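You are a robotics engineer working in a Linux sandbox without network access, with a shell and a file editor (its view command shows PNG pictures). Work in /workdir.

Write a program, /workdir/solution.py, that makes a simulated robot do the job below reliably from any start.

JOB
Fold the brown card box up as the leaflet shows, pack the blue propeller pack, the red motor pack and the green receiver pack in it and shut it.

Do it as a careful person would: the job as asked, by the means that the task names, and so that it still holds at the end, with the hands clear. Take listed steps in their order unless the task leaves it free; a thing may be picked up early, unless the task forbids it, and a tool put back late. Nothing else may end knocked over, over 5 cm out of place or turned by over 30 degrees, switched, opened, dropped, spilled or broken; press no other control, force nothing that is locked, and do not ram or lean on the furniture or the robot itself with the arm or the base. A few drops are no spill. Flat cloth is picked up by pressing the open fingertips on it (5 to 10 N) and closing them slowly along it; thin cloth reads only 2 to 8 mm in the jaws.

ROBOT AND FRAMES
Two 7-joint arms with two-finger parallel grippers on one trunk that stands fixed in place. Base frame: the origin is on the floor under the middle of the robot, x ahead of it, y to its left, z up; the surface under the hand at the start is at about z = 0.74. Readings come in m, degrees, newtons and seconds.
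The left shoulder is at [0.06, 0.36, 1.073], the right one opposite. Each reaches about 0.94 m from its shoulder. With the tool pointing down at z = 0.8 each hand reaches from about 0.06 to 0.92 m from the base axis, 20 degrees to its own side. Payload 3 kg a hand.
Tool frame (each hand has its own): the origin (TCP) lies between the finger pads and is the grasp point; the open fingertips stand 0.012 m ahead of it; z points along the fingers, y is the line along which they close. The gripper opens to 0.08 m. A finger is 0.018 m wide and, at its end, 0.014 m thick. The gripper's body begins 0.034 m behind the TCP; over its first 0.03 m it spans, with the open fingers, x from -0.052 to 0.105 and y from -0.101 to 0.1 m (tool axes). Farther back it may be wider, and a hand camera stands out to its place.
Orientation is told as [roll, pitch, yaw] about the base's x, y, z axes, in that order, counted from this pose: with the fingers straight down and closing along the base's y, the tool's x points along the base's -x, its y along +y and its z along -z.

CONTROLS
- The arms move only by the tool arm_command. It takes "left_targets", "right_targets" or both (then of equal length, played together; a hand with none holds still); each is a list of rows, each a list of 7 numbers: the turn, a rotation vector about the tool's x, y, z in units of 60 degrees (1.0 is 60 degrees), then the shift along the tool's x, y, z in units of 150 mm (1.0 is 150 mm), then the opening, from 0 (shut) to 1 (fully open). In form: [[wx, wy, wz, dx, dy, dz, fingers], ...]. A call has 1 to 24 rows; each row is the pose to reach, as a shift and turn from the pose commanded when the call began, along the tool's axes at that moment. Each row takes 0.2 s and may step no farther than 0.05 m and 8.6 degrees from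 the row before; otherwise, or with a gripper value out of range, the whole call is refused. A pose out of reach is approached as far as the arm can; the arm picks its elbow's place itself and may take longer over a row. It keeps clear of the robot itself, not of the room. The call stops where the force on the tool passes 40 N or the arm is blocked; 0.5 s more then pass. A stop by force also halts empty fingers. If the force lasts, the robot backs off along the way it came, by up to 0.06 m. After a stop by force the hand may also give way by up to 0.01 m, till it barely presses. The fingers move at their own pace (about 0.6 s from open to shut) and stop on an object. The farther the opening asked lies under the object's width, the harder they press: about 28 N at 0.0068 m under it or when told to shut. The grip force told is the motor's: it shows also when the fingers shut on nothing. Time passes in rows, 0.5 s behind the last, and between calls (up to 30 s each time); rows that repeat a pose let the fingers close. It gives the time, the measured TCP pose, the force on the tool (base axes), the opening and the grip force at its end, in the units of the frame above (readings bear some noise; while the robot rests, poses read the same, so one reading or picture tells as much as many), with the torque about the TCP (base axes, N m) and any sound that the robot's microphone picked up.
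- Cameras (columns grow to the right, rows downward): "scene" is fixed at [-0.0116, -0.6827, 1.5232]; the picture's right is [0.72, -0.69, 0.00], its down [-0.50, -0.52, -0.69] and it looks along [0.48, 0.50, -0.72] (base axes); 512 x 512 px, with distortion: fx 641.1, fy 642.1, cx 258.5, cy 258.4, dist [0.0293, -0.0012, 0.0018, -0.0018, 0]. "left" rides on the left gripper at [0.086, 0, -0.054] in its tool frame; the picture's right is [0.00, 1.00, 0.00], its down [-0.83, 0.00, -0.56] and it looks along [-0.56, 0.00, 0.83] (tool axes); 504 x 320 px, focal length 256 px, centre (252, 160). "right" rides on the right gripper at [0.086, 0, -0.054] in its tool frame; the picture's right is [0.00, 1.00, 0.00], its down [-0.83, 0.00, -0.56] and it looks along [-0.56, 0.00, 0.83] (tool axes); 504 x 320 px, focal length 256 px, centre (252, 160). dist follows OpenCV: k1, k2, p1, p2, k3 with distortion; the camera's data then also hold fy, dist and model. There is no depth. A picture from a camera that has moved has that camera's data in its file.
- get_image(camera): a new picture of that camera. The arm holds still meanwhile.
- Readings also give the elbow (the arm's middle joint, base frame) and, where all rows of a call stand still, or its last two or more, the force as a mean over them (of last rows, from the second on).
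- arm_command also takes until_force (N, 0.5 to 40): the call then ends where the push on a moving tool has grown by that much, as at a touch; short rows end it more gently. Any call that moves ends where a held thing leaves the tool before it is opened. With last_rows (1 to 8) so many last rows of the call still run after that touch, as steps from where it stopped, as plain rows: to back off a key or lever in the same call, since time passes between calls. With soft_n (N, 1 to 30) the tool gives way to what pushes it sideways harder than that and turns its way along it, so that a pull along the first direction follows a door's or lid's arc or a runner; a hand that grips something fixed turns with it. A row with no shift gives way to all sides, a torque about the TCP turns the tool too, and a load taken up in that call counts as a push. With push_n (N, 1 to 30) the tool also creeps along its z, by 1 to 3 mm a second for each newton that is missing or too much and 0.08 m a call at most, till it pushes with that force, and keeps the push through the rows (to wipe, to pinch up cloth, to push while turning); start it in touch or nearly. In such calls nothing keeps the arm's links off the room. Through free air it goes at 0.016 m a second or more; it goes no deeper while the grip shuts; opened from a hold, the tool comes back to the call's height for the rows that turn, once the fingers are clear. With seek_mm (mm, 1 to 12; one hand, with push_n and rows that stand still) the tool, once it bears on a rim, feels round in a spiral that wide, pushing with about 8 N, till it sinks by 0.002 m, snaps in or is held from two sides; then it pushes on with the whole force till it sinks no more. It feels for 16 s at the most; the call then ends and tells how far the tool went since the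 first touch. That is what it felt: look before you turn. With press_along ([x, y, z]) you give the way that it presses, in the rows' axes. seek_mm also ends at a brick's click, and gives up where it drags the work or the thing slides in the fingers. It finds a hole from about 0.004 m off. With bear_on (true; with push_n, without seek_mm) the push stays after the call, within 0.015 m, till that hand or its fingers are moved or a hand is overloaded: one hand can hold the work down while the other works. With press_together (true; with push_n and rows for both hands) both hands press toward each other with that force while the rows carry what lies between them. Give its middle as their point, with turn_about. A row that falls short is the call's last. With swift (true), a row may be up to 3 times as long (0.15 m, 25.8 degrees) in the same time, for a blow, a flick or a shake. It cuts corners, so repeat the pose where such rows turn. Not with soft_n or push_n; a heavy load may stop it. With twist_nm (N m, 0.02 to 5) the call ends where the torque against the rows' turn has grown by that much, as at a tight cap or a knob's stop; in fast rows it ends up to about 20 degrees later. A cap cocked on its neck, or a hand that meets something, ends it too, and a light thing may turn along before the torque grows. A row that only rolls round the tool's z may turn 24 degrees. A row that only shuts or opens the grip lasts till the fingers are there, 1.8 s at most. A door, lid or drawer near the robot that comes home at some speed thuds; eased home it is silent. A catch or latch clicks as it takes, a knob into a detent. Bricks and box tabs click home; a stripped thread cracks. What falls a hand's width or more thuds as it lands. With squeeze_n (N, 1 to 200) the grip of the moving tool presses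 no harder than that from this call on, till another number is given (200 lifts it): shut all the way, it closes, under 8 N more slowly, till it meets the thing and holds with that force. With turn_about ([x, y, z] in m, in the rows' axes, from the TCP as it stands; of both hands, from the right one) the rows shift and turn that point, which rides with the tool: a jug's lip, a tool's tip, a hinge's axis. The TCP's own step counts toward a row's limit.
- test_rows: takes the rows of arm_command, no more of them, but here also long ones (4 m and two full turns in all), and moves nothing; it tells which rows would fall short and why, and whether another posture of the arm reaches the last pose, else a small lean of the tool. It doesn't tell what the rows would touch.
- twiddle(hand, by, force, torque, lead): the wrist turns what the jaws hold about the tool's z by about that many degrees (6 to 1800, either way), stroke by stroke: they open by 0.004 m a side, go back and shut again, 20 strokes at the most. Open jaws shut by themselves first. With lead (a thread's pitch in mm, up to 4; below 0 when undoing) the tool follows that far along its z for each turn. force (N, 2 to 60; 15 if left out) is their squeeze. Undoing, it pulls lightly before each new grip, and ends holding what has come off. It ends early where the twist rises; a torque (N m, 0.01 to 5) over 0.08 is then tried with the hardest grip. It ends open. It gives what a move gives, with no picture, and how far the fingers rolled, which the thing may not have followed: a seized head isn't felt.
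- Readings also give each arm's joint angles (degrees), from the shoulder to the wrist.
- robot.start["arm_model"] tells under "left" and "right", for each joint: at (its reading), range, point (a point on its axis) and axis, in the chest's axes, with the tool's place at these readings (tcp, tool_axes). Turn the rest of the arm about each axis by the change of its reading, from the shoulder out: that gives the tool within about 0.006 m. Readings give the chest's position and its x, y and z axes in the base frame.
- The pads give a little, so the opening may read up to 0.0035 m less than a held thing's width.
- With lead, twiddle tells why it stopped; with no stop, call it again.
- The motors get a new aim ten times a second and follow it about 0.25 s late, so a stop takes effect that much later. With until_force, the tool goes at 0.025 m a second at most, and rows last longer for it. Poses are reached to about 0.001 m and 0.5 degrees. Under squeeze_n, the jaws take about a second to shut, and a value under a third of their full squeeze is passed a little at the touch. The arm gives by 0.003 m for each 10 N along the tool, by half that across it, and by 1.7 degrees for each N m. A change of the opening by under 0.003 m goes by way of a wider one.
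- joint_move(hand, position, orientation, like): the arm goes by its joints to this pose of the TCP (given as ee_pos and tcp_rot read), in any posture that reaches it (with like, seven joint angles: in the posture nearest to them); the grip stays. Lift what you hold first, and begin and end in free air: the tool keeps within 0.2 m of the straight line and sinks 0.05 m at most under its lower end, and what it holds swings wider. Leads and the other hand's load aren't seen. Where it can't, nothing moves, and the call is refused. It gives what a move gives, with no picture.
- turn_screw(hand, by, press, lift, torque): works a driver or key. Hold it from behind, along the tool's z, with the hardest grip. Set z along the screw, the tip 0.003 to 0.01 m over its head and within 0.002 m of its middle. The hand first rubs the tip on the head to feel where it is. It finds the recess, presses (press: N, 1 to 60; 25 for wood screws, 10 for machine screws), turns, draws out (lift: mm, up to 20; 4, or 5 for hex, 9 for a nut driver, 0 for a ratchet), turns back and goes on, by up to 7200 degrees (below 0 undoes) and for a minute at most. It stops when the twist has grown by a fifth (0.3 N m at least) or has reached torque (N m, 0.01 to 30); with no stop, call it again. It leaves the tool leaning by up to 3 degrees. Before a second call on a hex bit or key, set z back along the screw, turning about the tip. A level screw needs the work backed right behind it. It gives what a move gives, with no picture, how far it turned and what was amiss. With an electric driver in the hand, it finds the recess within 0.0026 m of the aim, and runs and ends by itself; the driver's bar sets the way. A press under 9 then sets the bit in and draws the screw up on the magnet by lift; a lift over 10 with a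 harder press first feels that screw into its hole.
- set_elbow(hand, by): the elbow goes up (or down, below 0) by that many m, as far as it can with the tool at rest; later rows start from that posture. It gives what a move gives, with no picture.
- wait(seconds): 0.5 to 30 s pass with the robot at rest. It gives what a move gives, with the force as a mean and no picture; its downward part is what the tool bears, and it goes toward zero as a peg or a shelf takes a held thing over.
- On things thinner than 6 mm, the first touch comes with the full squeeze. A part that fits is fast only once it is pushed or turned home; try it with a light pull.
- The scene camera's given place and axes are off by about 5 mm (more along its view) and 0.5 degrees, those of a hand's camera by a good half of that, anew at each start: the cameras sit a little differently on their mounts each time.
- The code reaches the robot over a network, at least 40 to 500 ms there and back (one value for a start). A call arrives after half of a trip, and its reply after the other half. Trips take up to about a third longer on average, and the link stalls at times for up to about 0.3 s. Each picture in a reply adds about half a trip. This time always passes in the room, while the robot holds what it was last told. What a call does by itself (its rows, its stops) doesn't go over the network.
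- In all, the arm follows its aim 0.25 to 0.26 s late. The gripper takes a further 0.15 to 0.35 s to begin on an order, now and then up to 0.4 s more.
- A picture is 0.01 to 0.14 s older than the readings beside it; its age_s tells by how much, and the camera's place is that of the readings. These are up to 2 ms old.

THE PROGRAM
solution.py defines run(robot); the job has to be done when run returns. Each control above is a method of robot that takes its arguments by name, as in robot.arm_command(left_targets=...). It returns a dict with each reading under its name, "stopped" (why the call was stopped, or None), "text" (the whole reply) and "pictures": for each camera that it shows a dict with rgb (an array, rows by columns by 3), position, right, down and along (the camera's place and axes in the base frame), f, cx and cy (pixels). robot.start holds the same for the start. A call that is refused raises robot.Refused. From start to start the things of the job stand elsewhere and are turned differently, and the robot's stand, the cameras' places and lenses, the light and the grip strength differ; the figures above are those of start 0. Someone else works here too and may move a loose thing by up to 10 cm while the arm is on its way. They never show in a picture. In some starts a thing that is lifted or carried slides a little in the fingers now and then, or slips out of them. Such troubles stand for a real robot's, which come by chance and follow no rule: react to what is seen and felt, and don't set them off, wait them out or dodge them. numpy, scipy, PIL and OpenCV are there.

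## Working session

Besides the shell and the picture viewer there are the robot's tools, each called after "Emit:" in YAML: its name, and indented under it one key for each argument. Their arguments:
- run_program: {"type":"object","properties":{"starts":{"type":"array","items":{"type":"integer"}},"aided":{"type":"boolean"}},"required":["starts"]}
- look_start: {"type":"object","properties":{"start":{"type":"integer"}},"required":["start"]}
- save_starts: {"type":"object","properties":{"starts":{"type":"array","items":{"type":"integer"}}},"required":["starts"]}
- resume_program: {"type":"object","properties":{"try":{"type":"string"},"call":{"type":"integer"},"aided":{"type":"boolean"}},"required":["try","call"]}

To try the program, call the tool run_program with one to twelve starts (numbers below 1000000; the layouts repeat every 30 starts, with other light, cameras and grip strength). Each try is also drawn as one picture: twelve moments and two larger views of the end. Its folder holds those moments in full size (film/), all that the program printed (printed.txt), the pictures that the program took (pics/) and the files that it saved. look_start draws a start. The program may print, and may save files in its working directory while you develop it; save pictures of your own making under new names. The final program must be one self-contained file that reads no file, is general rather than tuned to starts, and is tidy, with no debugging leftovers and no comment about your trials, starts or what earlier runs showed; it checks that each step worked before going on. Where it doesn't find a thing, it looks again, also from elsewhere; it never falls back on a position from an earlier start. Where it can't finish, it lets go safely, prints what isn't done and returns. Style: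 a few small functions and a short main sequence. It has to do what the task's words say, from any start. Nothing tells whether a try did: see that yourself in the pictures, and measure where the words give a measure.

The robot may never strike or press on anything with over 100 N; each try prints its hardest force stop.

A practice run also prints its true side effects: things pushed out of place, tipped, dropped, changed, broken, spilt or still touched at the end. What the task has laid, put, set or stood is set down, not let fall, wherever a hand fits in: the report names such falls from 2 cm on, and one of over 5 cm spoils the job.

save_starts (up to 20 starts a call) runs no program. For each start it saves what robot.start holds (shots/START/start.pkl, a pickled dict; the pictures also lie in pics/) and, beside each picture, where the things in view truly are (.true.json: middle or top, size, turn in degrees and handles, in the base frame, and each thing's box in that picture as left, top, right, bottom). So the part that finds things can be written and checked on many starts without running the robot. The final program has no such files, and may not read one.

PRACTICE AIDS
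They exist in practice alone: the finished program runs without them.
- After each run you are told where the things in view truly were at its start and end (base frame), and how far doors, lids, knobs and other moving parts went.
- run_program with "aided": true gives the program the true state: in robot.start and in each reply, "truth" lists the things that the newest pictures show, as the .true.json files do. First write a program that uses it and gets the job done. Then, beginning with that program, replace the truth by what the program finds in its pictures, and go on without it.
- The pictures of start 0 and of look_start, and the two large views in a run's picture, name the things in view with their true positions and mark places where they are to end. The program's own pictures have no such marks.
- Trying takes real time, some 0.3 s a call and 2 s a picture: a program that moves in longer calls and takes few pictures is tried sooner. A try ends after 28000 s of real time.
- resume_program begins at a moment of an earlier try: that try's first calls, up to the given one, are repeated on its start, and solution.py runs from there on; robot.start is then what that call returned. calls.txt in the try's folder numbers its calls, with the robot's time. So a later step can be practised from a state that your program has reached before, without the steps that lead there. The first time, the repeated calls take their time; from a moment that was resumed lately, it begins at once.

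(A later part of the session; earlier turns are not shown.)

```bash
cd /workdir; cat dev/lib.py dev/lib3.py dev/out.sh dev/mont.py dev/vis.py
```

```text
import numpy as np, cv2, json
from scipy.spatial.transform import Rotation as Rot, Slerp
np.set_printoptions(precision=4,suppress=True,linewidth=200)
R0=np.diag([-1.,1,-1])
def rpy(r=0,p=0,y=0): return Rot.from_euler('xyz',[r,p,y],degrees=True).as_matrix()@R0
def rz(a): return Rot.from_euler('z',a,degrees=True).as_matrix()
def rx(a): return Rot.from_euler('x',a,degrees=True).as_matrix()
def ry(a): return Rot.from_euler('y',a,degrees=True).as_matrix()
V=lambda *a: np.array(a,float)
class Bot:
    def __init__(s,robot):
        s.r=robot; s.last=robot.start; s.cmd={}; s.grip={}; s.truth={}; s.n=0
        for h in('left','right'):
            s.cmd[h]=s.pose(h); s.grip[h]=min(1,max(0,s.last[h+'_gripper_width']/0.08))
        s.take(robot.start)
    def take(s,rep):
        if 'left_ee_pos' in rep: s.last=rep
        t=rep.get('truth')
        if t:
            if isinstance(t,dict): t=t.get('things',t)
            s.fresh={x['name'].replace('brown card box ','') for x in t}
            for x in t: s.truth[x['name'].replace('brown card box ','')]=x
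        return rep
    def pose(s,h): return V(*s.last[h+'_ee_pos']),rpy(*s.last[h+'_tcp_rot'])
    def force(s,h): return V(*s.last.get(h+'_mean force',s.last[h+'_ft_force']))
    def path(s,h,wps,step=0.04,turn=8.):
        p,R=s.cmd[h]; g=s.grip[h]; out=[]
        for w in wps:
            q=p if w[0] is None else np.array(w[0],float); Q=R if len(w)<2 or w[1] is None else w[1]
            if len(w)>2 and w[2] is not None: g=w[2]
            rv=Rot.from_matrix(R.T@Q).as_rotvec()
            n=max(1,int(np.ceil(max(np.linalg.norm(q-p)/step,np.degrees(np.linalg.norm(rv))/turn)-1e-6)))
            for i in range(1,n+1): out.append((p+(q-p)*i/n,R@Rot.from_rotvec(rv*i/n).as_matrix(),g))
            p,R=q,Q
        return out
    def rows(s,h,ps):
        p,R=s.cmd[h]
        return [[*map(float,np.degrees(Rot.from_matrix(R.T@Q).as_rotvec())/60),*map(float,R.T@(q-p)/0.15),float(g)] for q,Q,g in ps]
    def play(s,paths,**kw):
        n=max(map(len,paths.values()))
        paths={h:p+[p[-1]]*(n-len(p)) for h,p in paths.items()}
        for i in range(0,n,24):
            rep=s.take(s.r.arm_command(**{h+'_targets':s.rows(h,p[i:i+24]) for h,p in paths.items()},**kw)); s.n+=1
            for h,p in paths.items():
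                q,Q,g=p[i:i+24][-1]; s.grip[h]=g
                s.cmd[h]=(q,Q)
                if rep['stopped'] or 'push_n' in kw or "out of reach" in rep["text"]: s.cmd[h]=s.pose(h)
            if rep['stopped']: print('  stop:',rep['stopped'][11:75]) if 'as was asked' not in rep['stopped'] else None; break
        return rep
    def go(s,h,*wps,step=0.04,turn=8.,**kw): return s.play({h:s.path(h,wps,step,turn)},**kw)
    def both(s,l,r,step=0.04,turn=8.,**kw): return s.play({'left':s.path('left',l,step,turn),'right':s.path('right',r,step,turn)},**kw)
    def look(s,c):
        s.n+=1; return s.take(s.r.get_image(camera=c))['pictures'][c]
    def ang(s): return ' '.join(''.join(w[0] for w in k.split())+'=%.0f'%v['now'] for k,v in s.truth.items() if 'now' in v and abs(v['now'])>0.9 and k in s.fresh)
    def frame(s):
        t=s.truth['brown card box']; 
        a=t['yaw']+180
        M={'brown card box':(0,0),'left side':(71.5,0),'right side':(-71.5,0),'front wall':(0,86.6),'back wall':(0,-86.6)}
        if abs(s.truth.get('back wall',{'now':9})['now'])<3: M['lid']=(0,-137.5)
        if abs(s.truth.get('front wall',{'now':9})['now'])<3: M['wall top']=(0,137.5)
        k=[n for n in M if n in s.fresh]
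        A=np.array([complex(*M[n]) for n in k])/1000; B=np.array([complex(*s.truth[n].get('pivot',s.truth[n]['centre'])[:2]) for n in k])
        if len(k)>=4: a=np.degrees(np.angle(np.sum((B-B.mean())*np.conj(A-A.mean()))))
        c=B.mean()-A.mean()*np.exp(1j*np.radians(a))
        s.o=V(c.real,c.imag,0.74); s.a=(a+180)%360-180; s.R=rz(s.a)
    def P(s,x,y,z): return s.o+s.R@V(x,y,z)/1000
    def tip(s,x,y,z,R,g=None,at=(0,0,12)):
        Q=s.R@R
        return (s.P(x,y,z)-Q@V(*at)/1000,Q,g)
    def where(s,h,at=(0,0,12)):
        p,R=s.pose(h); return np.round(s.R.T@(p+R@V(*at)/1000-s.o)*1000,1)
    def rep(s,tag=''):
        t=s.truth['brown card box']
        extra=[l for l in s.last['text'].split('\n') if not l.startswith(('left_','right_','chest','clock','left joints','right joints','stop'))]
        print(f"[{s.n}] {tag} L",s.where('left'),np.round(s.R.T@s.force('left'),1),'R',s.where('right'),np.round(s.R.T@s.force('right'),1),'box',np.round(s.R.T@(V(*t['centre'])-s.o)*1000),t['yaw'],t['tilt'],s.ang(),extra or '')
    def fix(s,h,w,tol=0.0004,n=3):
        # go to a pose and take out what is left of the error
        s.go(h,w); 
        for i in range(n):
            e=w[0]-s.pose(h)[0]
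            if np.linalg.norm(e)<tol: break
            s.go(h,(s.cmd[h][0]+e,None))
        return np.round((s.cmd[h][0]-s.pose(h)[0])*1000,1)
    def press(s,h,x,y,R,n=12,g=None,z=3):
        s.go(h,s.tip(x,y,z+25,R,g)); s.go(h,s.tip(x,y,z+4,R,g),step=0.008); s.go(h,s.tip(x,y,z-4,R),step=0.0008,until_force=2)
        s.go(h,*[(None,)]*3,push_n=n,bear_on=True)
    def drag(s,h,x,y,d,turn=0,R=None,n=14):
        R=rpy(0,0,0) if R is None else R
        s.go(h,s.tip(x,y,30,R,1)); s.go(h,s.tip(x,y,7,R,1),step=0.008)
        s.go(h,s.tip(x,y,0,R,1),step=0.0008,until_force=2)
        s.go(h,*[(None,)]*3,push_n=n)
        p,Q=s.cmd[h]
        s.go(h,(p+V(*d,0),rz(turn)@Q),step=0.004,turn=1.5,push_n=n)
        s.go(h,(s.cmd[h][0]+V(0,0,0.03),None)); s.frame(); print('drag ->',s.o,s.a)
    def fix2(s,W,tol=0.0004,n=3):
        s.play({h:s.path(h,[w]) for h,w in W.items()})
        for i in range(n):
            E={h:w[0]-s.pose(h)[0] for h,w in W.items()}
            if max(map(np.linalg.norm,E.values()))<tol: break
            s.play({h:s.path(h,[(s.cmd[h][0]+e,None)]) for h,e in E.items()})
H=[(None,)]*2
SG={'left':1,'right':-1}
def up(b,h,d): return (b.cmd[h][0]+V(0,0,d),None)
def place(b):
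    b.frame(); foot=b.truth['box leaflet']['centre'][0]-0.0965
    b.go('right',b.tip(0,0,200,rpy(0,0,0)))
    for k in range(4):
        b.look('right'); b.frame()
        d=foot-0.163-b.o[0]; print('place',b.o,b.a,d)
        if abs(d)<0.007 and abs(b.a)<2.5: break
        b.drag('right',0,-30,(d*1.17,0),-b.a)
        b.go('right',b.tip(0,0,200,rpy(0,0,0)))

def T(b,h,x,z,lean=0,y=0):
    s=SG[h]; return b.tip(s*x,y,z,rpy(0,s*lean,0),0,(s*9,0,12))
def squeeze(b,X,Z,n):
    b.fix2({h:T(b,h,X[h],Z[h]) for h in SG},tol=0.0008); b.rep('down')
    for k in range(16):
        f=(b.R.T@(b.force('left')-b.force('right')))[0]/2
        if f>n: break
        st=np.clip((n+2-f)/4000,0.0007,0.002)
        d={h:b.R@V(-s*st,0,0)+V(0,0,0.6*(0.74+Z[h]/1000-b.pose(h)[0][2]+0.012)) for h,s in SG.items()}
        b.play({h:b.path(h,[(b.cmd[h][0]+d[h],None)]+H) for h in d})
    b.rep(f'in {k}')
def arcs(b,A,n):
    W={}
    for h,(a0,a1) in A.items():
        p,Q=b.cmd[h]; r=np.radians(np.linspace(a0,a1,n+1))
        W[h]=b.path(h,[(p+b.R@V(-SG[h]*51*(np.cos(r[0])-np.cos(a)),0,51*(np.sin(a)-np.sin(r[0])))/1000,Q) for a in r[1:]]+H)
    b.play(W); b.rep(f'arc {A}')


def overfold(b,h,lean,last):
    pts=[T(b,h,89,39,lean*0.35)]
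    for a in range(90,last+1,9):
        r=np.radians(a); pts.append(T(b,h,70+42*np.cos(r)+1.5*np.sin(r),1.5+42*np.sin(r)-1.5*np.cos(r),lean*min(1,0.55+(a-90)/100)))
    for i in range(0,len(pts),3):
        b.go(h,*pts[i:i+3],*H,step=0.005,turn=3); b.rep(f'{h} {i}')
def sides(b,last=135):
    L,R='left','right'
    b.go(R,T(b,R,128,60))
    b.go(L,b.tip(100,200,120,rpy(),0),T(b,L,128,60))
    b.both([T(b,L,128,6)],[T(b,R,128,6)],step=0.015)
    squeeze(b,{L:126,R:126},{L:1.1,R:1.1},23)
    arcs(b,{L:(0,28),R:(0,28)},16)
    b.both([T(b,L,128,14),T(b,L,128,4)],[T(b,R,128,14),T(b,R,128,5)],step=0.005); b.rep('released')
    squeeze(b,{L:124,R:124},{L:3,R:3},12)
    arcs(b,{L:(13,36),R:(13,54)},18)
    x=b.where(L,(9,0,12))[0]-71.5-51*np.cos(np.radians(39))-1; print('shift',x); b.o=b.P(x,0,0)
    overfold(b,R,18,last)
    b.both([T(b,L,126,18),T(b,L,126,9)],[T(b,R,60,42,14),T(b,R,98,42,5)],step=0.008); b.rep('released')
    b.go(R,T(b,R,98,9.5,3),T(b,R,76,9.5,3),step=0.008)
    squeeze(b,{L:122,R:74},{L:8,R:9.5},7)
    arcs(b,{L:(19,56)},16)
    x=b.where(R,(-9,0,12))[0]+72; print('shift',x); b.o=b.P(x,0,0)
    overfold(b,L,26,last)
    b.go(L,T(b,L,60,42,20),T(b,L,100,42,0),step=0.008); b.rep('released')
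    b.go(R,T(b,R,95,9.5),step=0.008)
    b.both([up(b,L,.08)],[up(b,R,.08)]); b.rep('done')
def ear(b,h,sx,sy,last=140,z=33):
    def at(a,z=z,out=0):
        a=np.radians(a); d=V(-sx*np.sin(a),sy*np.cos(a)); n=V(sx*np.cos(a),sy*np.sin(a))
        c=V(sx*71.5,sy*83.3)+44*d+(1.5+out+9*abs(n[0])+14*abs(n[1]))*n
        return b.tip(*c,z,rpy(),0)
    b.go(h,at(0,85,24)); b.go(h,at(0,z,24),step=0.02)
    b.go(h,at(0),*H,step=0.008); b.rep(f'ear {sx} {sy} 0')
    for A in (range(10,50,10),range(50,100,10),range(100,last+1,10)):
        b.go(h,*[at(a) for a in A],*H); b.rep(f'   {A[-1]}')
    b.go(h,*[at(a) for a in range(last-15,80,-15)],at(85,85)); b.rep('   off')
def ears(b):
    L,R='left','right'
    b.look('scene'); b.frame()
    b.press(L,0,172,rpy(0,0,-90),22,1); b.rep('hold')
    ear(b,R,1,-1); ear(b,R,-1,-1)
    b.go(L,up(b,L,0.08)); b.look('scene'); b.frame()
    b.go(R,b.tip(0,-180,100,rpy(0,0,90),1))
    b.press(R,0,-180,rpy(0,0,90),22,1); b.rep('hold')
    ear(b,L,1,1); ear(b,L,-1,1)
def sync(b,h): b.cmd[h]=b.pose(h)
def lift(b,h,d=0.06):
    b.go(h,up(b,h,d),*H); sync(b,h)
def hold_ears(b):
    R='right'; Q=rpy(0,0,90); y=-97
    b.go(R,b.tip(0,y,95,Q,1)); b.fix(R,b.tip(0,y,68,Q,1),0.001)
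    for z,g in((61,.95),(58,.8),(54.5,.64),(50.5,.49),(47.5,.38),(45,.28)):
        b.go(R,b.tip(0,y,z,Q,g),*H); b.rep(f'ears {z}')
    b.go(R,*[(None,)]*5,push_n=25,bear_on=True); b.rep('bear')
def edge(b,h,y,z,n,sy=1):
    Q=rpy(); F=lambda y,z:b.tip(0,y,z,Q,0,(0,-14*sy,12))
    b.go(h,F(y,z+25)); b.go(h,F(y,z+5),step=0.008); b.go(h,F(y,z+1),*H,step=0.0015)
    for k in range(20):
        f=sy*(b.R.T@b.force(h))[1]
        if f>n: break
        st=np.clip((n+1-f)/4000,0.0006,0.0016)
        b.go(h,(b.cmd[h][0]+b.R@V(0,-sy*st,0)+V(0,0,0.6*(0.752+z/1000-b.pose(h)[0][2])),None),*H)
    b.rep(f'edge {k}')
def swing(b,h,r,A,sy=1):
    p,Q=b.cmd[h]; a0=np.radians(A[0][0])
    for B in A:
        b.go(h,*[(p+b.R@V(0,sy*r*(np.cos(a)-np.cos(a0)),r*(np.sin(a)-np.sin(a0)))/1000,Q) for a in np.radians(B)],*H); b.rep(f'swing {B[-1]}')

def curl(f,t,i,L=49.6):
    a=np.radians(np.cumsum([f,t,i])); l=V(51,6.9,L); return V(86.5+l@np.cos(a),1.5+l@np.sin(a))
def follow(b,h,S):
    p,Q=b.cmd[h]; c0=curl(*S[0][0])
    for B in S:
        b.go(h,*[(p+b.R@V(0,*(curl(*a)-c0))/1000,Q) for a in B],*H,step=0.008); b.rep(f'curl {B[-1]}')

def edge2(b,h,y,z,n,Q,at,sy=1):
    F=lambda y,z:b.tip(0,y,z,Q,0,at)
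    b.go(h,F(y,z+25)); b.go(h,F(y,z+5),step=0.008); b.go(h,F(y,z+1),*H,step=0.0015)
    for k in range(20):
        f=sy*(b.R.T@b.force(h))[1]
        if f>n: break
        st=np.clip((n+1-f)/4000,0.0006,0.0016)
        b.go(h,(b.cmd[h][0]+b.R@V(0,-sy*st,0)+V(0,0,0.6*(0.752+z/1000-b.pose(h)[0][2])),None),*H)
    b.rep(f'edge {k}')
def polar(b,h,r0,a0,S,sy=1):
    p,Q=b.cmd[h]; c=lambda r,a:V(0,sy*r*np.cos(np.radians(a)),r*np.sin(np.radians(a)))
    for B in S:
        b.go(h,*[(p+b.R@(c(r,a)-c(r0,a0))/1000,Q) for r,a in B],*H,step=0.008); b.rep(f'polar {B[-1]}')

def touch(b,h,w,n=1.5):
    p,Q,g=w
    b.go(h,(p+V(0,0,0.02),Q,g)); b.go(h,(p+V(0,0,0.004),Q,g),step=0.008)
    b.go(h,(p-V(0,0,0.004),Q,g),step=0.0007,until_force=n)
def A(a0,a1,r0,r1,n=5): return list(zip(np.linspace(r0,r1,n+1)[1:].round(1).tolist(),np.linspace(a0,a1,n+1)[1:].round(1).tolist()))
def hold_base(b,y=-30):
    R='right'; Q=rpy(0,0,90)
    b.go(R,b.tip(0,y,100,Q,1)); touch(b,R,b.tip(0,y,3,Q,1))
    b.go(R,*[(None,)]*6,push_n=22,bear_on=True); b.rep('bear')

def lean_in(b,h,d,n,far=0.012):
    d=b.R@V(*d); f=0; p0=b.cmd[h][0]
    for k in range(6):
        left=far-(b.cmd[h][0]-p0)@d
        if left<0.0005: break
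        if f<1.5: b.go(h,(b.cmd[h][0]+d*left,None),step=0.0006,until_force=n-2)
        else: b.go(h,(b.cmd[h][0]+d*(n-f)/4000,None))
        b.go(h,*[(None,)]*3); f=-b.force(h)@d; b.rep('lean')
        if f>n-1: break
    return f

def lean_in(b,h,d,n,z,far=0.012):
    d=b.R@V(*d); f=0; p0=b.cmd[h][0]
    for k in range(14):
        if (b.cmd[h][0]-p0)@d>far: break
        e=z-b.pose(h)[0][2]; dz=0.6*e if e>0 else 0.4*min(0,e+0.0003)
        st=np.clip((n+1-f)/4000,0.0005,0.002)
        p=b.cmd[h][0]
        b.go(h,(p+d*st+V(0,0,dz),None),*H,step=0.0011); f=-b.force(h)@d; b.rep('lean')
        if f>n: break
    return f

def raise_front(b):
    L='left'; at=(-9,0,12); Q=lambda lean=0:rx(-lean)@rpy(0,0,-90)
    F=lambda y,z,lean=0:b.tip(0,y,z,Q(lean),0,at)
    C=lambda r,a,dz=0,lean=0:F(86.5+r*np.cos(np.radians(a)),1.5+r*np.sin(np.radians(a))+dz,lean)
    touch(b,L,F(199,0)); b.rep('table')
    z=b.pose(L)[0][2]+0.0007; b.go(L,up(b,L,0.0008))
    assert lean_in(b,L,(0,-1,0),6,z)>5
    polar(b,L,56.5,0,[A(0,15,56.5,56.4)+A(15,30,56.4,56)+A(30,42,56,55.5,4)+A(42,52,55.5,55,4)])
    b.go(L,F(192,32),F(200,16),F(200,6),F(188,9),*H,step=0.008); b.rep('regrip')
    for B in (A(15,25,103,100),A(25,40,100,99),A(40,55,99,99)):
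        b.go(L,*[C(r,a,-12,max(0,a-25)*0.5) for r,a in B],*H,step=0.008); b.rep(f'up {B[-1]}')
    for B in (A(50,70,89,89),A(70,90,89,89),A(90,104,89,89)):
        b.go(L,*[C(r,a,0,15+(a-50)*0.2) for r,a in B],*H,step=0.008); b.rep(f'up {B[-1]}')
    b.go(L,*[C(89,a,0,25) for a in(90,75,60)],F(165,50,25),F(150,28,25),*H,step=0.012); b.rep('released'); b.look('left')
    for B in (A(38,70,43,43),A(70,95,43,43),A(95,115,43,43)):
        b.go(L,*[C(r,a,0,25) for r,a in B],*H,step=0.008); b.rep(f'low {B[-1]}')
    b.go(L,*[C(43,a,0,25) for a in(100,85,70,55)],F(165,35,25),F(175,80,0),*H,step=0.012); b.look('left'); b.rep('released')
def roll(b):
    L='left'; Q=rpy()
    # back corner of the leading finger at (y,z), opening w
    F=lambda y,z,w=40:b.tip(0,y+14+w/2,z,Q,w/80)
    b.go(L,F(155,75)); b.look('left'); b.rep('ready')
    for P in ([(120,72)],[(100,72)],[(80,72)],[(60,70)],[(45,63)],[(38,54)],[(36,45)],[(37,35)],[(39,25)],[(42,17,34)],[(50,15,26)],[(56,15,20)],[(60,15,16)],[(63,15,12)],[(70,15,0)]):
        b.go(L,*[F(*p) for p in P],*H,*H,step=0.005); b.rep(f'roll {P[-1]} {b.last["left_gripper_width"]}')
    b.look('left')
    b.go(L,F(54,15,30),*H,*H); b.rep('open')
    b.go(L,F(54,90,30)); b.look('left'); b.rep('up')

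def raise_front(b):
    L='left'; at=(-9,0,12); Q=lambda lean=0:rx(-lean)@rpy(0,0,-90)
    F=lambda y,z,lean=0:b.tip(0,y,z,Q(lean),0,at)
    C=lambda r,a,dz=0,lean=0:F(86.5+r*np.cos(np.radians(a)),1.5+r*np.sin(np.radians(a))+dz,lean)
    touch(b,L,F(199,0)); b.rep('table')
    z=b.pose(L)[0][2]+0.0007; b.go(L,up(b,L,0.0008))
    assert lean_in(b,L,(0,-1,0),6,z)>5
    polar(b,L,56.5,0,[A(0,15,56.5,56.4)+A(15,30,56.4,56)+A(30,42,56,55.5,4)+A(42,52,55.5,55,4)])
    b.go(L,F(192,32),F(200,16),F(200,6),F(188,9),*H,step=0.008); b.rep('regrip')
    b.go(L,*[C(r,a,-12,max(0,a-25)*0.5) for r,a in A(15,25,103,100)+A(25,40,100,99)+A(40,55,99,99)],*H,step=0.008); b.rep('up')
    b.go(L,*[C(r,a,0,15+(a-50)*0.2) for r,a in A(50,114,89,89,14)],*H,step=0.008); b.rep('up')
    b.go(L,*[C(92,a,0,25) for a in(100,85,70,55)],F(170,70,20),F(175,80,0),*H,step=0.015); b.rep('released')
def hold_ears(b):
    R='right'; Q=rpy(0,0,90); y=-96
    b.go(R,b.tip(0,y,95,Q,1)); b.fix(R,b.tip(0,y,68,Q,1),0.001)
    for z,g in((61,.95),(58,.8),(54.5,.64),(50.5,.49),(47.5,.38),(45,.3)):
        b.go(R,b.tip(0,y,z,Q,g),*H); b.rep(f'ears {z}')
    b.go(R,*[(None,)]*5,push_n=14,bear_on=True); b.rep('bear')
def roll(b):
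    L='left'; Q=rpy()
    F=lambda y,z,w=48:b.tip(0,y+14+w/2,z,Q,w/80)
    C=lambda y,z,S:[(y+r*np.cos(np.radians(a)),z+r*np.sin(np.radians(a))) for r,a in S]
    b.go(L,F(165,75)); b.look('left'); b.rep('ready')
    for P in (C(86.5,1.5,A(45,65,99,95)),C(86.5,1.5,A(65,85,95,92)),C(86.5,1.5,A(85,107,92,88)),C(83,54,A(125,155,38.5,40)),C(83,54,A(155,180,40,40)),
              [(38,45,48)],[(37,35,44)],[(38,26,41)],[(42,19,36)],[(50,18,26)],[(57,18,18)],[(62,18,12)],[(69,18,0)]):
        b.go(L,*[F(*p) for p in P],*H,*H,step=0.008); b.rep(f'roll {np.round(P[-1])} {b.last["left_gripper_width"]}')
    b.look('left')
    b.go(L,F(54,18,30),*H,*H); b.rep('open')
    b.go(L,F(54,120,30)); b.look('left'); b.rep('up')

def front_over(b):
    L,R='left','right'; Q=rpy(0,0,90); y=-96
    F=lambda y,z,w=48:b.tip(0,y+14+w/2,z,rpy(),w/80)
    C=lambda y,z,S:[(y+r*np.cos(np.radians(a)),z+r*np.sin(np.radians(a))) for r,a in S]
    b.both([F(165,82)],[b.tip(0,y,95,Q,1)]); b.fix(R,b.tip(0,y,68,Q,1),0.001)
    b.go(L,F(143,82),step=0.01)
    for (z,g),a in zip(((61,.95),(58,.8),(54.5,.64),(50.5,.49),(47.5,.38),(45,.3)),(55,60,66,72,78,84)):
        b.both([F(*C(86.5,1.5,[(98-(a-55)*0.2,a)])[0])]+H,[b.tip(0,y,z,Q,g)]+H); b.rep(f'ears {z}')
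    b.go(R,*[(None,)]*5,push_n=14,bear_on=True); b.rep('bear')
    for P in (C(86.5,1.5,A(84,107,92,89)),C(83,54,A(125,155,39.5,41)),C(83,54,A(155,180,41,41)),
              [(38,45,48)],[(37,35,44)],[(38,26,41)],[(42,20,36)],[(50,19,26)],[(57,20,18)],[(62,21,12)],[(69,21,0)]):
        b.go(L,*[F(*p) for p in P],*H,*H,step=0.008); b.rep(f'roll {np.round(P[-1])} {b.last["left_gripper_width"]}')
    for k in range(5):
        b.go(L,up(b,L,-0.002),*H,step=0.001); b.rep('seat')
        if b.force(L)[2]>22: break
    b.look('left')
    b.go(L,(None,None,0.35),*H,*H); b.rep('open')
    b.go(L,F(54,120,30)); b.look('left'); b.rep('up')

def front_over(b):
    L,R='left','right'; Q=rpy(0,0,90); y=-96
    F=lambda y,z,w=60:b.tip(0,y+14+w/2,z,rpy(),w/80)
    C=lambda y,z,S:[(y+r*np.cos(np.radians(a)),z+r*np.sin(np.radians(a))) for r,a in S]
    b.both([F(165,82)],[b.tip(0,y,95,Q,1)]); b.fix(R,b.tip(0,y,68,Q,1),0.001)
    b.go(L,F(143,82),step=0.01)
    for (z,g),a in zip(((61,.95),(58,.8),(54.5,.64),(50.5,.49),(47.5,.38),(45,.3)),(55,60,66,72,78,84)):
        b.both([F(*C(86.5,1.5,[(98-(a-55)*0.2,a)])[0])]+H,[b.tip(0,y,z,Q,g)]+H); b.rep(f'ears {z}')
    b.go(R,*[(None,)]*5,push_n=14,bear_on=True); b.rep('bear')
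    for P in (C(86.5,1.5,A(84,107,92,91)),C(83,54,A(125,150,41,48)),[(33,71),(26,65),(23,60)]):
        b.go(L,*[F(*p) for p in P],*H,step=0.008); b.rep(f'roll {np.round(P[-1])} {b.last["left_gripper_width"]}')
    def G(ya,z,lean,yb=88,g=None):
        l=np.radians(lean); w=(yb-ya)*np.cos(l)+(54-z)*np.sin(l)
        return b.tip(0,ya,z,rx(lean)@rpy(),w/80 if g is None else g,(0,-w/2,12))
    for a in ((38,49,0,97),(41,42,0,95),(47.5,33.5,8,93),(55.5,28,16,91),(64.5,26,22,89),(69,27,22,88),(78,30,22,88,0),(78,30,22,88,0),(78,30,16,88,0),(78,29,10,88,0),(78,27,0,88,0)):
        b.go(L,G(*a),*H,*H,step=0.005,turn=3); b.rep(f'in {a} {b.last["left_gripper_width"]}')
    for k in range(5):
        b.go(L,up(b,L,-0.002),*H,step=0.001); b.rep('seat')
        if b.force(L)[2]>22: break
    b.look('left')
    b.go(L,(None,None,0.35),*H,*H); b.rep('open')
    b.go(L,F(54,120,30)); b.look('left'); b.rep('up')

def raise_front(b):
    L='left'; at=(-9,0,12); Q=lambda lean=0:rx(-lean)@rpy(0,0,-90)
    F=lambda y,z,lean=0:b.tip(0,y,z,Q(lean),0,at)
    C=lambda r,a,dz=0,lean=0:F(86.5+r*np.cos(np.radians(a)),1.5+r*np.sin(np.radians(a))+dz,lean)
    z=touch(b,L,F(199,0)); b.rep('table')
    assert lean_in(b,L,(0,-1,0),6,z)>5
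    polar(b,L,49.6,0,[A(0,15,49.6,49.4),A(15,30,49.4,49),A(30,42,49,48.5,4),A(42,54,48.5,48,4)])
    b.go(L,F(190,32),F(199,16),F(199,7),F(187,10),*H,step=0.008); b.rep('regrip')
    for B in (A(15,25,102,98),A(25,40,98,97),A(40,55,97,97)):
        b.go(L,*[C(r,a,-12,max(0,a-25)*0.5) for r,a in B],*H,step=0.008); b.rep('up')
    b.go(L,*[C(r,a,0,15+(a-50)*0.2) for r,a in A(50,85,87,86,7)],*H,step=0.008); b.rep('up')
    b.go(L,*[C(r,a,0,15+(a-50)*0.2) for r,a in A(85,116,86,85,7)],*H,step=0.008); b.rep('up')
    b.go(L,*[C(90,a,0,25) for a in(100,85,70,55)],F(170,70,20),F(175,80,0),*H,step=0.015); b.rep('released')

def chain(f,t,i,a):
    r=np.radians(np.cumsum([f,t,i])); l=V(51,6.9,a)
    return V(86.5+l@np.cos(r)+1.5*np.sin(r[2]),1.5+l@np.sin(r)-1.5*np.cos(r[2]))
def front_over(b):
    L,R='left','right'; Q=rpy(0,0,90); y=-96
    F=lambda y,z,w=60:b.tip(0,y+14+w/2,z,rpy(),w/80)
    C=lambda y,z,S:[(y+r*np.cos(np.radians(a)),z+r*np.sin(np.radians(a))) for r,a in S]
    b.both([F(165,82)],[b.tip(0,y,95,Q,1)]); b.fix(R,b.tip(0,y,68,Q,1),0.001)
    b.go(L,F(143,80),step=0.01)
    for (z,g),a in zip(((61,.95),(58,.8),(54.5,.64),(50.5,.49),(47.5,.38),(45,.3)),(55,61,68,75,82,90)):
        b.both([F(*C(86.5,1.5,[(96-(a-55)*0.2,a)])[0])]+H,[b.tip(0,y,z,Q,g)]+H); b.rep(f'ears {z}')
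    b.go(R,*[(None,)]*5,push_n=14,bear_on=True); b.rep('bear')
    for P in ([(75,90),(62,89)],[(50,87),(40,83)],[(31,76),(26,68)],[(24,61),(24,56)]):
        b.go(L,*[F(*p) for p in P],*H,step=0.008); b.rep(f'roll {np.round(P[-1])} {b.last["left_gripper_width"]}')
    def G(ya,z,lean,yb=88,g=None):
        l=np.radians(lean); w=(yb-ya)*np.cos(l)+18*np.sin(l)
        return b.tip(0,ya,z,rx(lean)@rpy(),w/80 if g is None else g,(0,-w/2,12))
    for a in ((40.5,48,0,97),(44,41,0,95),(49,34,3,93),(55.5,28,6,91),(62,24,8,90),(67,23,8,89),(71,23.5,6,89),(75,24,3,88),(78,24.5,0,88),(78,24.5,-2,88,0)):
        b.go(L,G(*a),*H,*H,step=0.005,turn=3); b.rep(f'in {a} {b.last["left_gripper_width"]}')
    for k in range(5):
        b.go(L,up(b,L,-0.002),*H,step=0.001); b.rep('seat')
        if b.force(L)[2]>22: break
    b.look('left')
    b.go(L,(None,None,0.35),*H,*H); b.rep('open')
    b.go(L,F(54,120,30)); b.look('left'); b.rep('up')

def resync(b,h,w):
    p,Q=w[:2]; e=Rot.from_matrix(Q@R0.T).as_euler('xyz',degrees=True)
    rep=b.take(b.r.joint_move(hand=h,position=list(map(float,p)),orientation=list(map(float,e)),like=b.last[h+'_joint angles']))
    b.cmd[h]=(p,Q); b.rep('resync'); print('   err',(b.pose(h)[0]-p)*1000,rep['clock'],rep['stopped'])
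def bear(b,h,x,y,z,Q,g,n=22):
    b.go(h,b.tip(x,y,z+40,Q,g)); b.go(h,b.tip(x,y,z+4,Q,g),step=0.012)
    b.go(h,b.tip(x,y,z-2,Q,g),step=0.0008); b.rep('down')
    b.go(h,b.tip(x,y,z-n*0.3,Q,g),*H,step=0.0015); b.rep('bear')
def front_over(b):
    L,R='left','right'; Q=rpy(0,0,90); y=-96
    F=lambda y,z,w=60:b.tip(0,y+14+w/2,z,rpy(),w/80)
    C=lambda y,z,S:[(y+r*np.cos(np.radians(a)),z+r*np.sin(np.radians(a))) for r,a in S]
    b.both([F(165,82)],[b.tip(0,y,95,Q,1)]); b.both([F(143,80)],[b.tip(0,y,68,Q,1)],step=0.01)
    for (z,g),a in zip(((61,.95),(58,.8),(54.5,.64),(50.5,.49),(47.5,.38),(44,.3)),(55,61,68,75,82,90)):
        b.both([F(*C(86.5,1.5,[(96-(a-55)*0.2,a)])[0])]+H,[b.tip(0,y,z,Q,g)]+H); b.rep(f'ears {z}')
    for P in ([(75,90),(62,89)],[(50,87),(40,83)],[(31,76),(26,68)],[(25,61),(25,56)]):
        b.go(L,*[F(*p) for p in P],*H,step=0.008); b.rep(f'roll {np.round(P[-1])} {b.last["left_gripper_width"]}')
    G=lambda ya,yb,z:b.tip(0,(ya+yb)/2,z,rpy(),(yb-ya)/80)
    for a in ((41.5,95,48),(45,93,41),(50,91,35),(56.5,90,30),(64,89,28),(71,89,28),(77.5,88.5,28)):
        r=b.go(L,G(*a),*H,*H,step=0.005,turn=3); b.rep(f'in {a} {b.last["left_gripper_width"]}')
        if r['stopped']: print(r['text'])
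    b.go(L,G(77.5,88.5,14),*H,step=0.004); b.rep('slide')
    for z in (12,10,8,6,4,2):
        b.go(L,G(77.5,88.5,z),*H,step=0.001); b.rep(f'seat {z}')
        if b.force(L)[2]>22: break
    b.look('left')
    b.go(L,(None,None,0.35),*H,*H); b.rep('open')
    b.go(L,F(54,120,30)); b.look('left'); b.rep('up')

def touch(b,h,w):
    p,Q,g=w; p=V(p[0],p[1],0.74+0.0012-(Q@V(0,0,0.012))[2]) if abs(Q[2,2])>0.9999 else p
    b.go(h,(p+V(0,0,0.02),Q,g)); b.go(h,(p+V(0,0,0.004),Q,g),step=0.008)
    b.go(h,(p,Q,g),*H,step=0.001); return p[2]
d=$(ls -d /workdir/runs/* | tail -1); cat $d/printed.txt
import sys
from PIL import Image, ImageDraw
# usage: mont.py out cols scale files...
out,cols,sc=sys.argv[1],int(sys.argv[2]),float(sys.argv[3]); fs=sys.argv[4:]
ims=[]
for f in fs:
    im=Image.open(f).convert('RGB')
    if ('_left' in f or '_right' in f): im=im.rotate(180)
    im=im.resize((int(im.width*sc),int(im.height*sc)),Image.LANCZOS)
    ImageDraw.Draw(im).text((3,3),f.split('/')[-1],fill=(255,255,0))
    ims.append(im)
w=max(i.width for i in ims);h=max(i.height for i in ims)
W=Image.new('RGB',(w*cols,h*((len(ims)+cols-1)//cols)))
for i,im in enumerate(ims): W.paste(im,((i%cols)*w,(i//cols)*h))
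W.save(out)
import numpy as np, cv2, json
from PIL import Image
def load(f):
    c=json.load(open(f.replace('.png','.json')))
    c={k:(np.array(v) if isinstance(v,list) else v) for k,v in c.items()}
    c['rgb']=np.array(Image.open(f).convert('RGB')); return c
def project(c,P):
    d=np.asarray(P)-c['position']; z=d@c['along']; x=d@c['right']/z; y=d@c['down']/z
    if 'dist' in c:
        k1,k2,p1,p2,k3=c['dist']; r=x*x+y*y; q=1+k1*r+k2*r*r+k3*r**3
        x,y=x*q+2*p1*x*y+p2*(r+2*x*x),y*q+p1*(r+2*y*y)+2*p2*x*y
    return np.stack([c['cx']+c['f']*x,c['cy']+c.get('fy',c['f'])*y],-1),z
def top(c,o,yaw,xr,yr,res,z):
    # picture: up=+x, left=+y
    xs=np.arange(xr[1],xr[0],-res); ys=np.arange(yr[1],yr[0],-res)
    X,Y=np.meshgrid(xs,ys,indexing='ij'); a=np.radians(yaw)
    P=np.stack([o[0]+X*np.cos(a)-Y*np.sin(a),o[1]+X*np.sin(a)+Y*np.cos(a),0*X+z],-1)
    uv,zz=project(c,P); uv[zz<0.01]=-10
    return cv2.remap(c['rgb'],uv[...,0].astype('f4'),uv[...,1].astype('f4'),cv2.INTER_CUBIC)
```

View /workdir/start0/pics/000_scene.png

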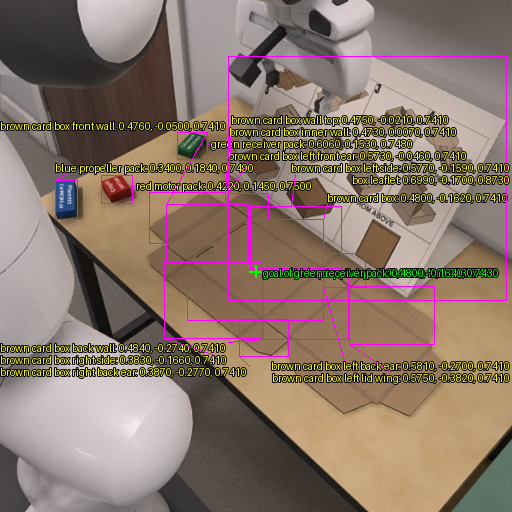

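```bash
cd /workdir; cat runs/043_start0/printed.txt | cut -c1-220; ls runs/043_start0 runs/043_start0/pics; ls dev; python3 parts.py | head -40
```

```text
frame [ 479.8 -162.4  740. ] 2.0
[1] hold:134 R[ -0.5 -30.6  31.3] g80 F[-0.5  0.6 -0.4] box[0. 0. 1.] 0 t0  
[2] hold:135 R[ -0.  -29.5   6.5] g80 F[-0.3  0.5 -0.7] box[0. 0. 1.] 0 t0  
[3] hold:136 R[ -0.1 -30.2   3.2] g80 F[-1.7  0.1  5.8] box[0. 0. 1.] 0 t0  
[4] hold:137 R[ -0.  -30.1   3.1] g80 F[-5.7 -0.  13.4] box[0. 0. 1.] 0 t0  
[5] drag:276 R[-53.1 -27.5   3.2] g80 F[ 4.8 -1.2 11.6] box[-30.   3.   1.] 0 t0  
[6] drag:277 R[-55.1 -28.4 149.8] g80 F[-0.2  0.1  0. ] box[-30.   3.   2.] 0 t0  
[7] true_box:271 look right 
frame [ 450.  -160.4  740. ] 2.0
[8] hold:134 R[  1.7 -31.2  35.3] g80 F[-0.3 -0.4  0.7] box[0. 0. 2.] -0 t0  
[9] hold:135 R[  1.5 -30.9   6.8] g80 F[-0.3 -0.3  0.7] box[0. 0. 2.] -0 t0  
[10] hold:136 R[  0.1 -30.2   3.3] g80 F[-2.3  1.4  6. ] box[0. 0. 1.] -0 t0  
[11] hold:137 R[  0.1 -30.2   3.2] g80 F[-4.1 -2.  14. ] box[0. 0. 1.] -0 t0  
[12] drag:276 R[-23.6 -29.5   3.1] g80 F[ 5.  -0.7 13.8] box[-14.   1.   1.] -1 t0  
[13] drag:277 R[-26.4 -30.2 148.6] g80 F[ 1.1  0.1 -1.5] box[-15.   1.   2.] -1 t0  
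[14] true_box:271 look right 
frame [ 434.7 -160.3  740. ] 1.4
[15] hold:134 R[ -1.  -30.7  33.9] g80 F[-0.1  0.9 -0.2] box[0. 0. 2.] -0 t0  
[16] hold:135 R[ -0.5 -30.3   7.8] g80 F[-0.2 -0.6 -0.3] box[0. 0. 2.] -0 t0  
[17] hold:136 R[  0.1 -30.3   3.1] g80 F[-1.7 -1.6  6.3] box[0. 0. 1.] -0 t0  
[18] hold:137 R[  0.1 -30.3   3.1] g80 F[-3.  -1.7 11.1] box[0. 0. 1.] -0 t0  
[19] drag:276 R[ -7.9 -30.    3.3] g80 F[ 4.1 -1.8 11.5] box[-4.  0.  1.] -0 t0  
[20] drag:277 R[-11.7 -29.4 147.7] g80 F[-0.9 -0.5  0.7] box[-5.  0.  2.] -0 t0  
[21] true_box:271 look right 
frame [ 430.3 -159.7  740. ] 0.9
[22] run:287 R[ -0.5 -58.8 148.9] g80 F[-0.  -0.5 -0.4] box[-0. -0.  2.] 0 t0  
[23] run:287 look right 
[24] hold:134 L[ -0.7 176.   32.7] g80 F[ 0.2 -0.7  1. ] box[-0. -0.  2.] 0 t0  
[25] hold:135 L[  0.7 176.9   7.5] g80 F[-0.7 -1.2 -0.4] box[-0. -0.  2.] 0 t0  
[26] hold:136 L[  0.3 176.8   3.4] g80 F[-2.5  1.7  7.9] box[-0. -0.  1.] 0 t0  
[27] hold:137 L[  0.3 176.8   3.2] g80 F[-5.5  5.7 21.4] box[-0. -0.  1.] 0 t0  
[28] feel_edge:147 lF[-6.  5. 21.] R[88.7 60.3 30.5] g80 F[0.  0.6 0.1] box[-0. -0.  2.] 0 t0  
[29] feel_edge:148 lF[-5.  6. 22.] R[87.7 59.8  8.3] g80 F[-0.6 -0.2 -0.4] box[-0. -0.  2.] 0 t0  
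[30] feel_edge:149 lF[-5.  5. 21.] R[87.6 59.7  4.6] g80 F[-0.   0.1  0.3] box[-0. -0.  2.] 0 t0  
[31] feel_edge:154 lF[-5.  5. 21.] R[86.  59.7  4.5] g80 F[ 0.2 -0.  -0.2] box[-0. -0.  2.] 0 t0  
[32] feel_edge:154 lF[-5.  5. 21.] R[84.  59.9  4.2] g80 F[ 0.3 -0.1  0.1] box[-0. -0.  2.] 0 t0  
[33] feel_edge:154 lF[-5.  5. 21.] R[82.5 60.3  4.6] g80 F[ 1.3 -0.2  0.1] box[-0. -0.  2.] 0 t0  
[34] feel_edge:154 lF[-5.  5. 21.] R[80.5 59.8  5. ] g80 F[ 1.  -0.4  2. ] box[-0. -0.  2.] 0 t0  
[35] feel_edge:154 lF[-4.  5. 21.] R[79.2 59.9  4.9] g80 F[ 1.1 -0.5  2.4] box[-0. -0.  2.] 0 t0  
[36] feel_edge:154 lF[-5.  5. 20.] R[78.2 59.9  5.1] g80 F[ 1.8 -0.5  2.3] box[-0. -0.  2.] 0 t0  
[37] feel_edge:154 lF[-5.  5. 21.] R[77.7 60.2  5.1] g80 F[ 3.  -0.4  3.8] box[-0. -0.  2.] 0 t0  
[38] feel_edge:154 lF[-4.  5. 21.] R[76.8 59.9  5.2] g80 F[3.6 0.1 3.9] box[-0. -0.  2.] 0 t0  
[39] feel_edge:154 lF[-5.  5. 21.] R[75.9 60.2  5.1] g80 F[ 3.9 -0.5  5.1] box[-0. -0.  2.] 0 t0  
[40] feel_edge:154 lF[-5.  5. 21.] R[75.8 60.2  5.1] g80 F[ 4.5 -0.6  5.2] box[-0. -0.  2.] 0 t0  
[41] feel_edge:154 lF[-5.  5. 21.] R[75.5 60.2  5.1] g80 F[ 4.6 -1.   5.4] box[-0. -0.  2.] 0 t0  
[42] feel_edge:154 lF[-4.  5. 20.] R[75.  60.2  5. ] g80 F[ 4.5 -0.8  5.5] box[-0. -0.  2.] 0 t0  
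[43] feel_edge:154 lF[-4.  5. 20.] R[75.  60.3  4.6] g80 F[ 5.  -0.8  7.5] box[-0. -0.  2.] 0 t0  
Traceback (most recent call last):
  File "solution.py", line 288, in run
    fold_sides(arms,box)
    ~~~~~~~~~~^^^^^^^^^^
  File "solution.py", line 198, in fold_sides
    crease(arms, box.sub(side * SIDE_X, 60, 90 - 90 * side), 90 * side, WALL, 155)
    ~~~~~~^^^^^^^^^^^^^^^^^^^^^^^^^^^^^^^^^^^^^^^^^^^^^^^^^^^^^^^^^^^^^^^^^^^^^^^^
  File "solution.py", line 183, in crease
    hinge = hinge.sub(feel_edge(arms, "right", hinge, finger, length), 0)
                      ~~~~~~~~~^^^^^^^^^^^^^^^^^^^^^^^^^^^^^^^^^^^^^^
  File "solution.py", line 160, in feel_edge
    raise Trouble("the edge of a panel was not felt")
<run_path>.Trouble: the edge of a panel was not felt
runs/043_start0:
calls.txt
film
film.png
pics
printed.txt
solution.py

runs/043_start0/pics:
000_left.json
000_left.png
000_right.json
000_right.png
000_scene.json
000_scene.png
009_right.json
009_right.png
018_right.json
018_right.png
026_right.json
026_right.png
029_right.json
029_right.png
e1.py
e10.py
e11.py
e12.py
e13.py
e14.py
e15.py
e16.py
e17.py
e18.py
e19.py
e2.py
e20.py
e21.py
e22.py
e23.py
e24.py
e3.py
e4.py
e5.py
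e6.py
e7.py
e8.py
e9.py
kin.py
lib.py
lib2.py
lib3.py
mk.sh
mont.py
out.sh
short.py
vis.py
left side        30 {'centre': array([-97. ,  -0.3,   0. ]), 'pivot': array([-71.5,  -0.2,   0. ]), 'axis': array([-0.,  1.,  0.]), 'so': array([90.,  0.,  0.])}
left back ear    30 {'centre': array([-97.3, 111.4,   0. ]), 'pivot': array([-98.,  83.,   0.]), 'axis': array([1., 0., 0.]), 'handle': array([-87.2, 133.5,   0. ]), 'so': array([90.,  0.,  0.])}
back wall        30 {'centre': array([ -0.3, 112.3,   0. ]), 'pivot': array([-0.3, 86.6,  0. ]), 'axis': array([1., 0., 0.]), 'so': array([90.,  0.,  0.])}
left front ear   22 {'centre': array([ -96.7, -112.6,    0. ]), 'pivot': array([-97.5, -83.5,   0. ]), 'axis': array([-1., -0.,  0.]), 'handle': array([ -86.4, -135.5,    0. ]), 'so': array([90.,  0.,  0.])}
inner wall       15 {'centre': array([   0.4, -169.6,    0. ]), 'pivot': array([   0.4, -144.4,    0. ]), 'axis': array([-1., -0.,  0.]), 'handle': array([   0.7, -186.6,    0. ]), 'so': array([90.,  0.,  0.])}
front wall       22 {'centre': array([   0.4, -112.3,    0. ]), 'pivot': array([  0.2, -86.6,   0. ]), 'axis': array([-1., -0.,  0.]), 'so': array([90.,  0.,  0.])}
right side       19 {'centre': array([97.1,  0.2,  0. ]), 'pivot': array([71.5,  0.2,  0. ]), 'axis': array([ 0., -1.,  0.]), 'so': array([90.,  0.,  0.])}
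wall top         17 {'centre': array([   0.5, -141.2,    0. ]), 'pivot': array([   0.5, -137.5,    0. ]), 'axis': array([-1., -0.,  0.]), 'so': array([90.,  0.,  0.])}
right back ear   22 {'centre': array([ 96.7, 111.9,   0. ]), 'pivot': array([97.6, 83.4,  0. ]), 'axis': array([1., 0., 0.]), 'handle': array([ 92.4, 133.9,   0. ]), 'so': array([90.,  0.,  0.])}
left lid wing    19 {'centre': array([-87.2, 222.3,   0. ]), 'pivot': array([-67.5, 219.1,   0. ]), 'axis': array([-0.,  1.,  0.]), 'handle': array([-102.7,  234. ,    0. ]), 'so': array([90.,  0.,  0.])}
                 2 {'centre': array([-339.2, -360.6,  409. ]), 'pivot': array([-341.2, -360.7,  409. ]), 'axis': array([-0.,  1.,  0.]), 'handle': array([-336.3, -360.5,  408. ]), 'so': array([-9.,  9.,  9.])}
right front ear  9 {'centre': array([  97.4, -112.2,    0. ]), 'pivot': array([ 97.9, -82.8,   0. ]), 'axis': array([-1., -0.,  0.]), 'handle': array([  92.8, -135. ,    0. ]), 'so': array([90.,  0.,  0.])}
lid              19 {'centre': array([ -0.6, 219.2,   0. ]), 'pivot': array([ -0.3, 137.5,   0. ]), 'axis': array([1., 0., 0.]), 'so': array([90.,  0.,  0.])}
lid flap         5 {'centre': array([ -1. , 321.6,   0. ]), 'pivot': array([ -1. , 300.4,   0. ]), 'axis': array([1., 0., 0.]), 'handle': array([ -1.4, 335.3,   0. ]), 'so': array([90.,  0.,  0.])}
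right lid wing   8 {'centre': array([ 86.3, 222.7,   0. ]), 'pivot': array([ 66.6, 219.5,   0. ]), 'axis': array([ 0., -1.,  0.]), 'handle': array([101.5, 234.7,   0. ]), 'so': array([90.,  0.,  0.])}
0 [([0.48, -0.162], -178.0), ([0.699, -0.17], -90.0)] [('b', [0.34, 0.184], -122.0), ('r', [0.422, 0.145], 77.0), ('g', [0.606, 0.153], 20.0)] []
1 [([0.411, -0.218], 171.0), ([0.699, -0.22], -90.0)] [('b', [0.533, 0.011], -88.0), ('r', [0.621, 0.11], 74.0), ('g', [0.472, 0.065], -75.0)] [('light switch', [0.786, 0.16, 1.15]), ('bearing carton', [0.733, -0.012, 1.243])]
2 [([0.43, 0.003], 156.0), ([0.699, -0.07], -90.0)] [('b', [0.381, 0.242], 68.0), ('r', [0.475, 0.25], -87.0), ('g', [0.629, 0.213], -129.0)] []
3 [([0.489, -0.171], 156.0), ([0.749, -0.163], -90.0)] [('b', [0.393, 0.143], -132.0), ('r', [0.453, 0.06], -4.0), ('g', [0.548, 0.127], 104.0)] [('label carton', [0.783, -0.225, 1.249]), ('lamp strip carton', [0.783, -0.317, 1.262])]
4 [([0.468, -0.169], -168.0), ([0.749, -0.22], -90.0)] [('b', [0.471, 0.109], -59.0), ('r', [0.585, 0.13], 164.0), ('g', [0.589, 0.049], 128.0)] [('label carton', [0.783, -0.275, 1.249]), ('lens carton', [0.783, -0.191, 1.247])]
5 [([0.473, -0.14], 179.0), ([0.699, -0.17], -90.0)] [('b', [0.391, 0.129], -26.0), ('r', [0.551, 0.09], -56.0), ('g', [0.579, 0.172], -29.0)] []
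6 [([0.482, -0.015], 162.0), ([0.749, -0.12], -90.0)] [('b', [0.401, 0.175], -174.0), ('r', [0.513, 0.232], 68.0), ('g', [0.673, 0.172], -143.0)] [('lens carton', [0.783, -0.091, 1.247])]
7 [([0.358, -0.147], -169.0), ([0.642, -0.232], -90.0)] [('b', [0.345, 0.102], 32.0), ('r', [0.434, 0.057], -14.0), ('g', [0.55, 0.115], -161.0)] [('label carton', [0.683, -0.225, 1.249])]
8 [([0.467, -0.104], -175.0), ([0.699, -0.12], -90.0)] [('b', [0.387, 0.23], 150.0), ('r', [0.593, 0.15], -180.0), ('g', [0.478, 0.168], 114.0)] [('lamp strip carton', [0.733, -0.267, 1.262]), ('connector carton', [0.733, -0.357, 1.24])]
9 [([0.502, -0.188], -177.0), ([0.749, -0.27], -90.0)] [('b', [0.666, 0.072], 75.0), ('r', [0.398, 0.059], 99.0), ('g', [0.561, 0.085], -19.0)] [('label carton', [0.783, -0.325, 1.249])]
10 [([0.391, -0.208], -174.0), ([0.635, -0.201], -90.0)] [('b', [0.362, 0.103], 23.0), ('r', [0.542, 0.076], -159.0), ('g', [0.574, 0.143], 0.0)] [('connector carton', [0.683, -0.407, 1.24])]
11 [([0.471, -0.012], 173.0), ([0.749, -0.07], -90.0)] [('b', [0.431, 0.246], 149.0), ('r', [0.523, 0.285], -91.0), ('g', [0.609, 0.233], -31.0)] []
12 [([0.364, -0.151], -167.0), ([0.649, -0.22], -90.0)] [('b', [0.595, 0.117], -24.0), ('r', [0.38, 0.115], 64.0), ('g', [0.476, 0.095], -102.0)] [('label carton', [0.683, -0.275, 1.249])]
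13 [([0.396, -0.158], 173.0), ([0.649, -0.22], -90.0)] [('b', [0.332, 0.1], -175.0), ('r', [0.425, 0.094], 38.0), ('g', [0.537, 0.042], 158.0)] []
14 [([0.474, -0.212], 176.0), ([0.749, -0.22], -90.0)] [('b', [0.404, 0.101], -74.0), ('r', [0.505, 0.095], 60.0), ('g', [0.622, 0.109], -169.0)] []
15 [([0.385, -0.247], 173.0), ([0.649, -0.27], -90.0)] [('b', [0.318, 0.078], 40.0), ('r', [0.305, -0.019], 68.0), ('g', [0.414, 0.064], -136.0)] []
16 [([0.412, -0.127], -180.0), ([0.65, -0.098], -90.0)] [('b', [0.366, 0.161], -96.0), ('r', [0.59, 0.17], 139.0), ('g', [0.495, 0.113], -55.0)] [('connector carton', [0.683, -0.357, 1.24])]
17 [([0.516, -0.153], -176.0), ([0.749, -0.17], -90.0)] [('b', [0.43, 0.125], -120.0), ('r', [0.622, 0.129], 34.0), ('g', [0.541, 0.142], -22.0)] []
18 [([0.354, -0.115], -173.0), ([0.649, -0.17], -90.0)] [('b', [0.585, 0.131], -56.0), ('r', [0.324, 0.141], -162.0), ('g', [0.423, 0.177], 54.0)] []
19 [([0.511, -0.103], -166.0), ([0.799, -0.12], -90.0)] [('b', [0.508, 0.198], -68.0), ('r', [0.62, 0.12], 47.0), ('g', [0.65, 0.224], 140.0)] [('label carton', [0.833, -0.175, 1.249])]
20 [([0.521, -0.066], 177.0), ([0.749, -0.12], -90.0)] [('b', [0.441, 0.222], -28.0), ('r', [0.543, 0.202], 21.0), ('g', [0.697, 0.177], 95.0)] []
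21 [([0.545, -0.087], -173.0), ([0.799, -0.17], -90.0)] [('b', [0.489, 0.167], 72.0), ('r', [0.595, 0.175], -23.0), ('g', [0.718, 0.115], -127.0)] []
22 [([0.466, -0.149], -166.0), ([0.75, -0.248], -90.0)] [('b', [0.423, 0.122], 79.0), ('r', [0.538, 0.129], 14.0), ('g', [0.645, 0.027], 81.0)] [('lens carton', [0.783, -0.191, 1.247])]
23 [([0.401, -0.066], -174.0), ([0.649, -0.12], -90.0)] [('b', [0.322, 0.223], -163.0), ('r', [0.407, 0.179], -102.0), ('g', [0.475, 0.204], 76.0)] [('light switch', [0.736, 0.26, 1.15])]
24 [([0.5, -0.171], 161.0), ([0.749, -0.22], -90.0)] [('b', [0.406, 0.07], 73.0), ('r', [0.489, 0.074], -103.0), ('g', [0.578, 0.103], -74.0)] [('label carton', [0.783, -0.275, 1.249]), ('lens carton', [0.783, -0.191, 1.247])]
```

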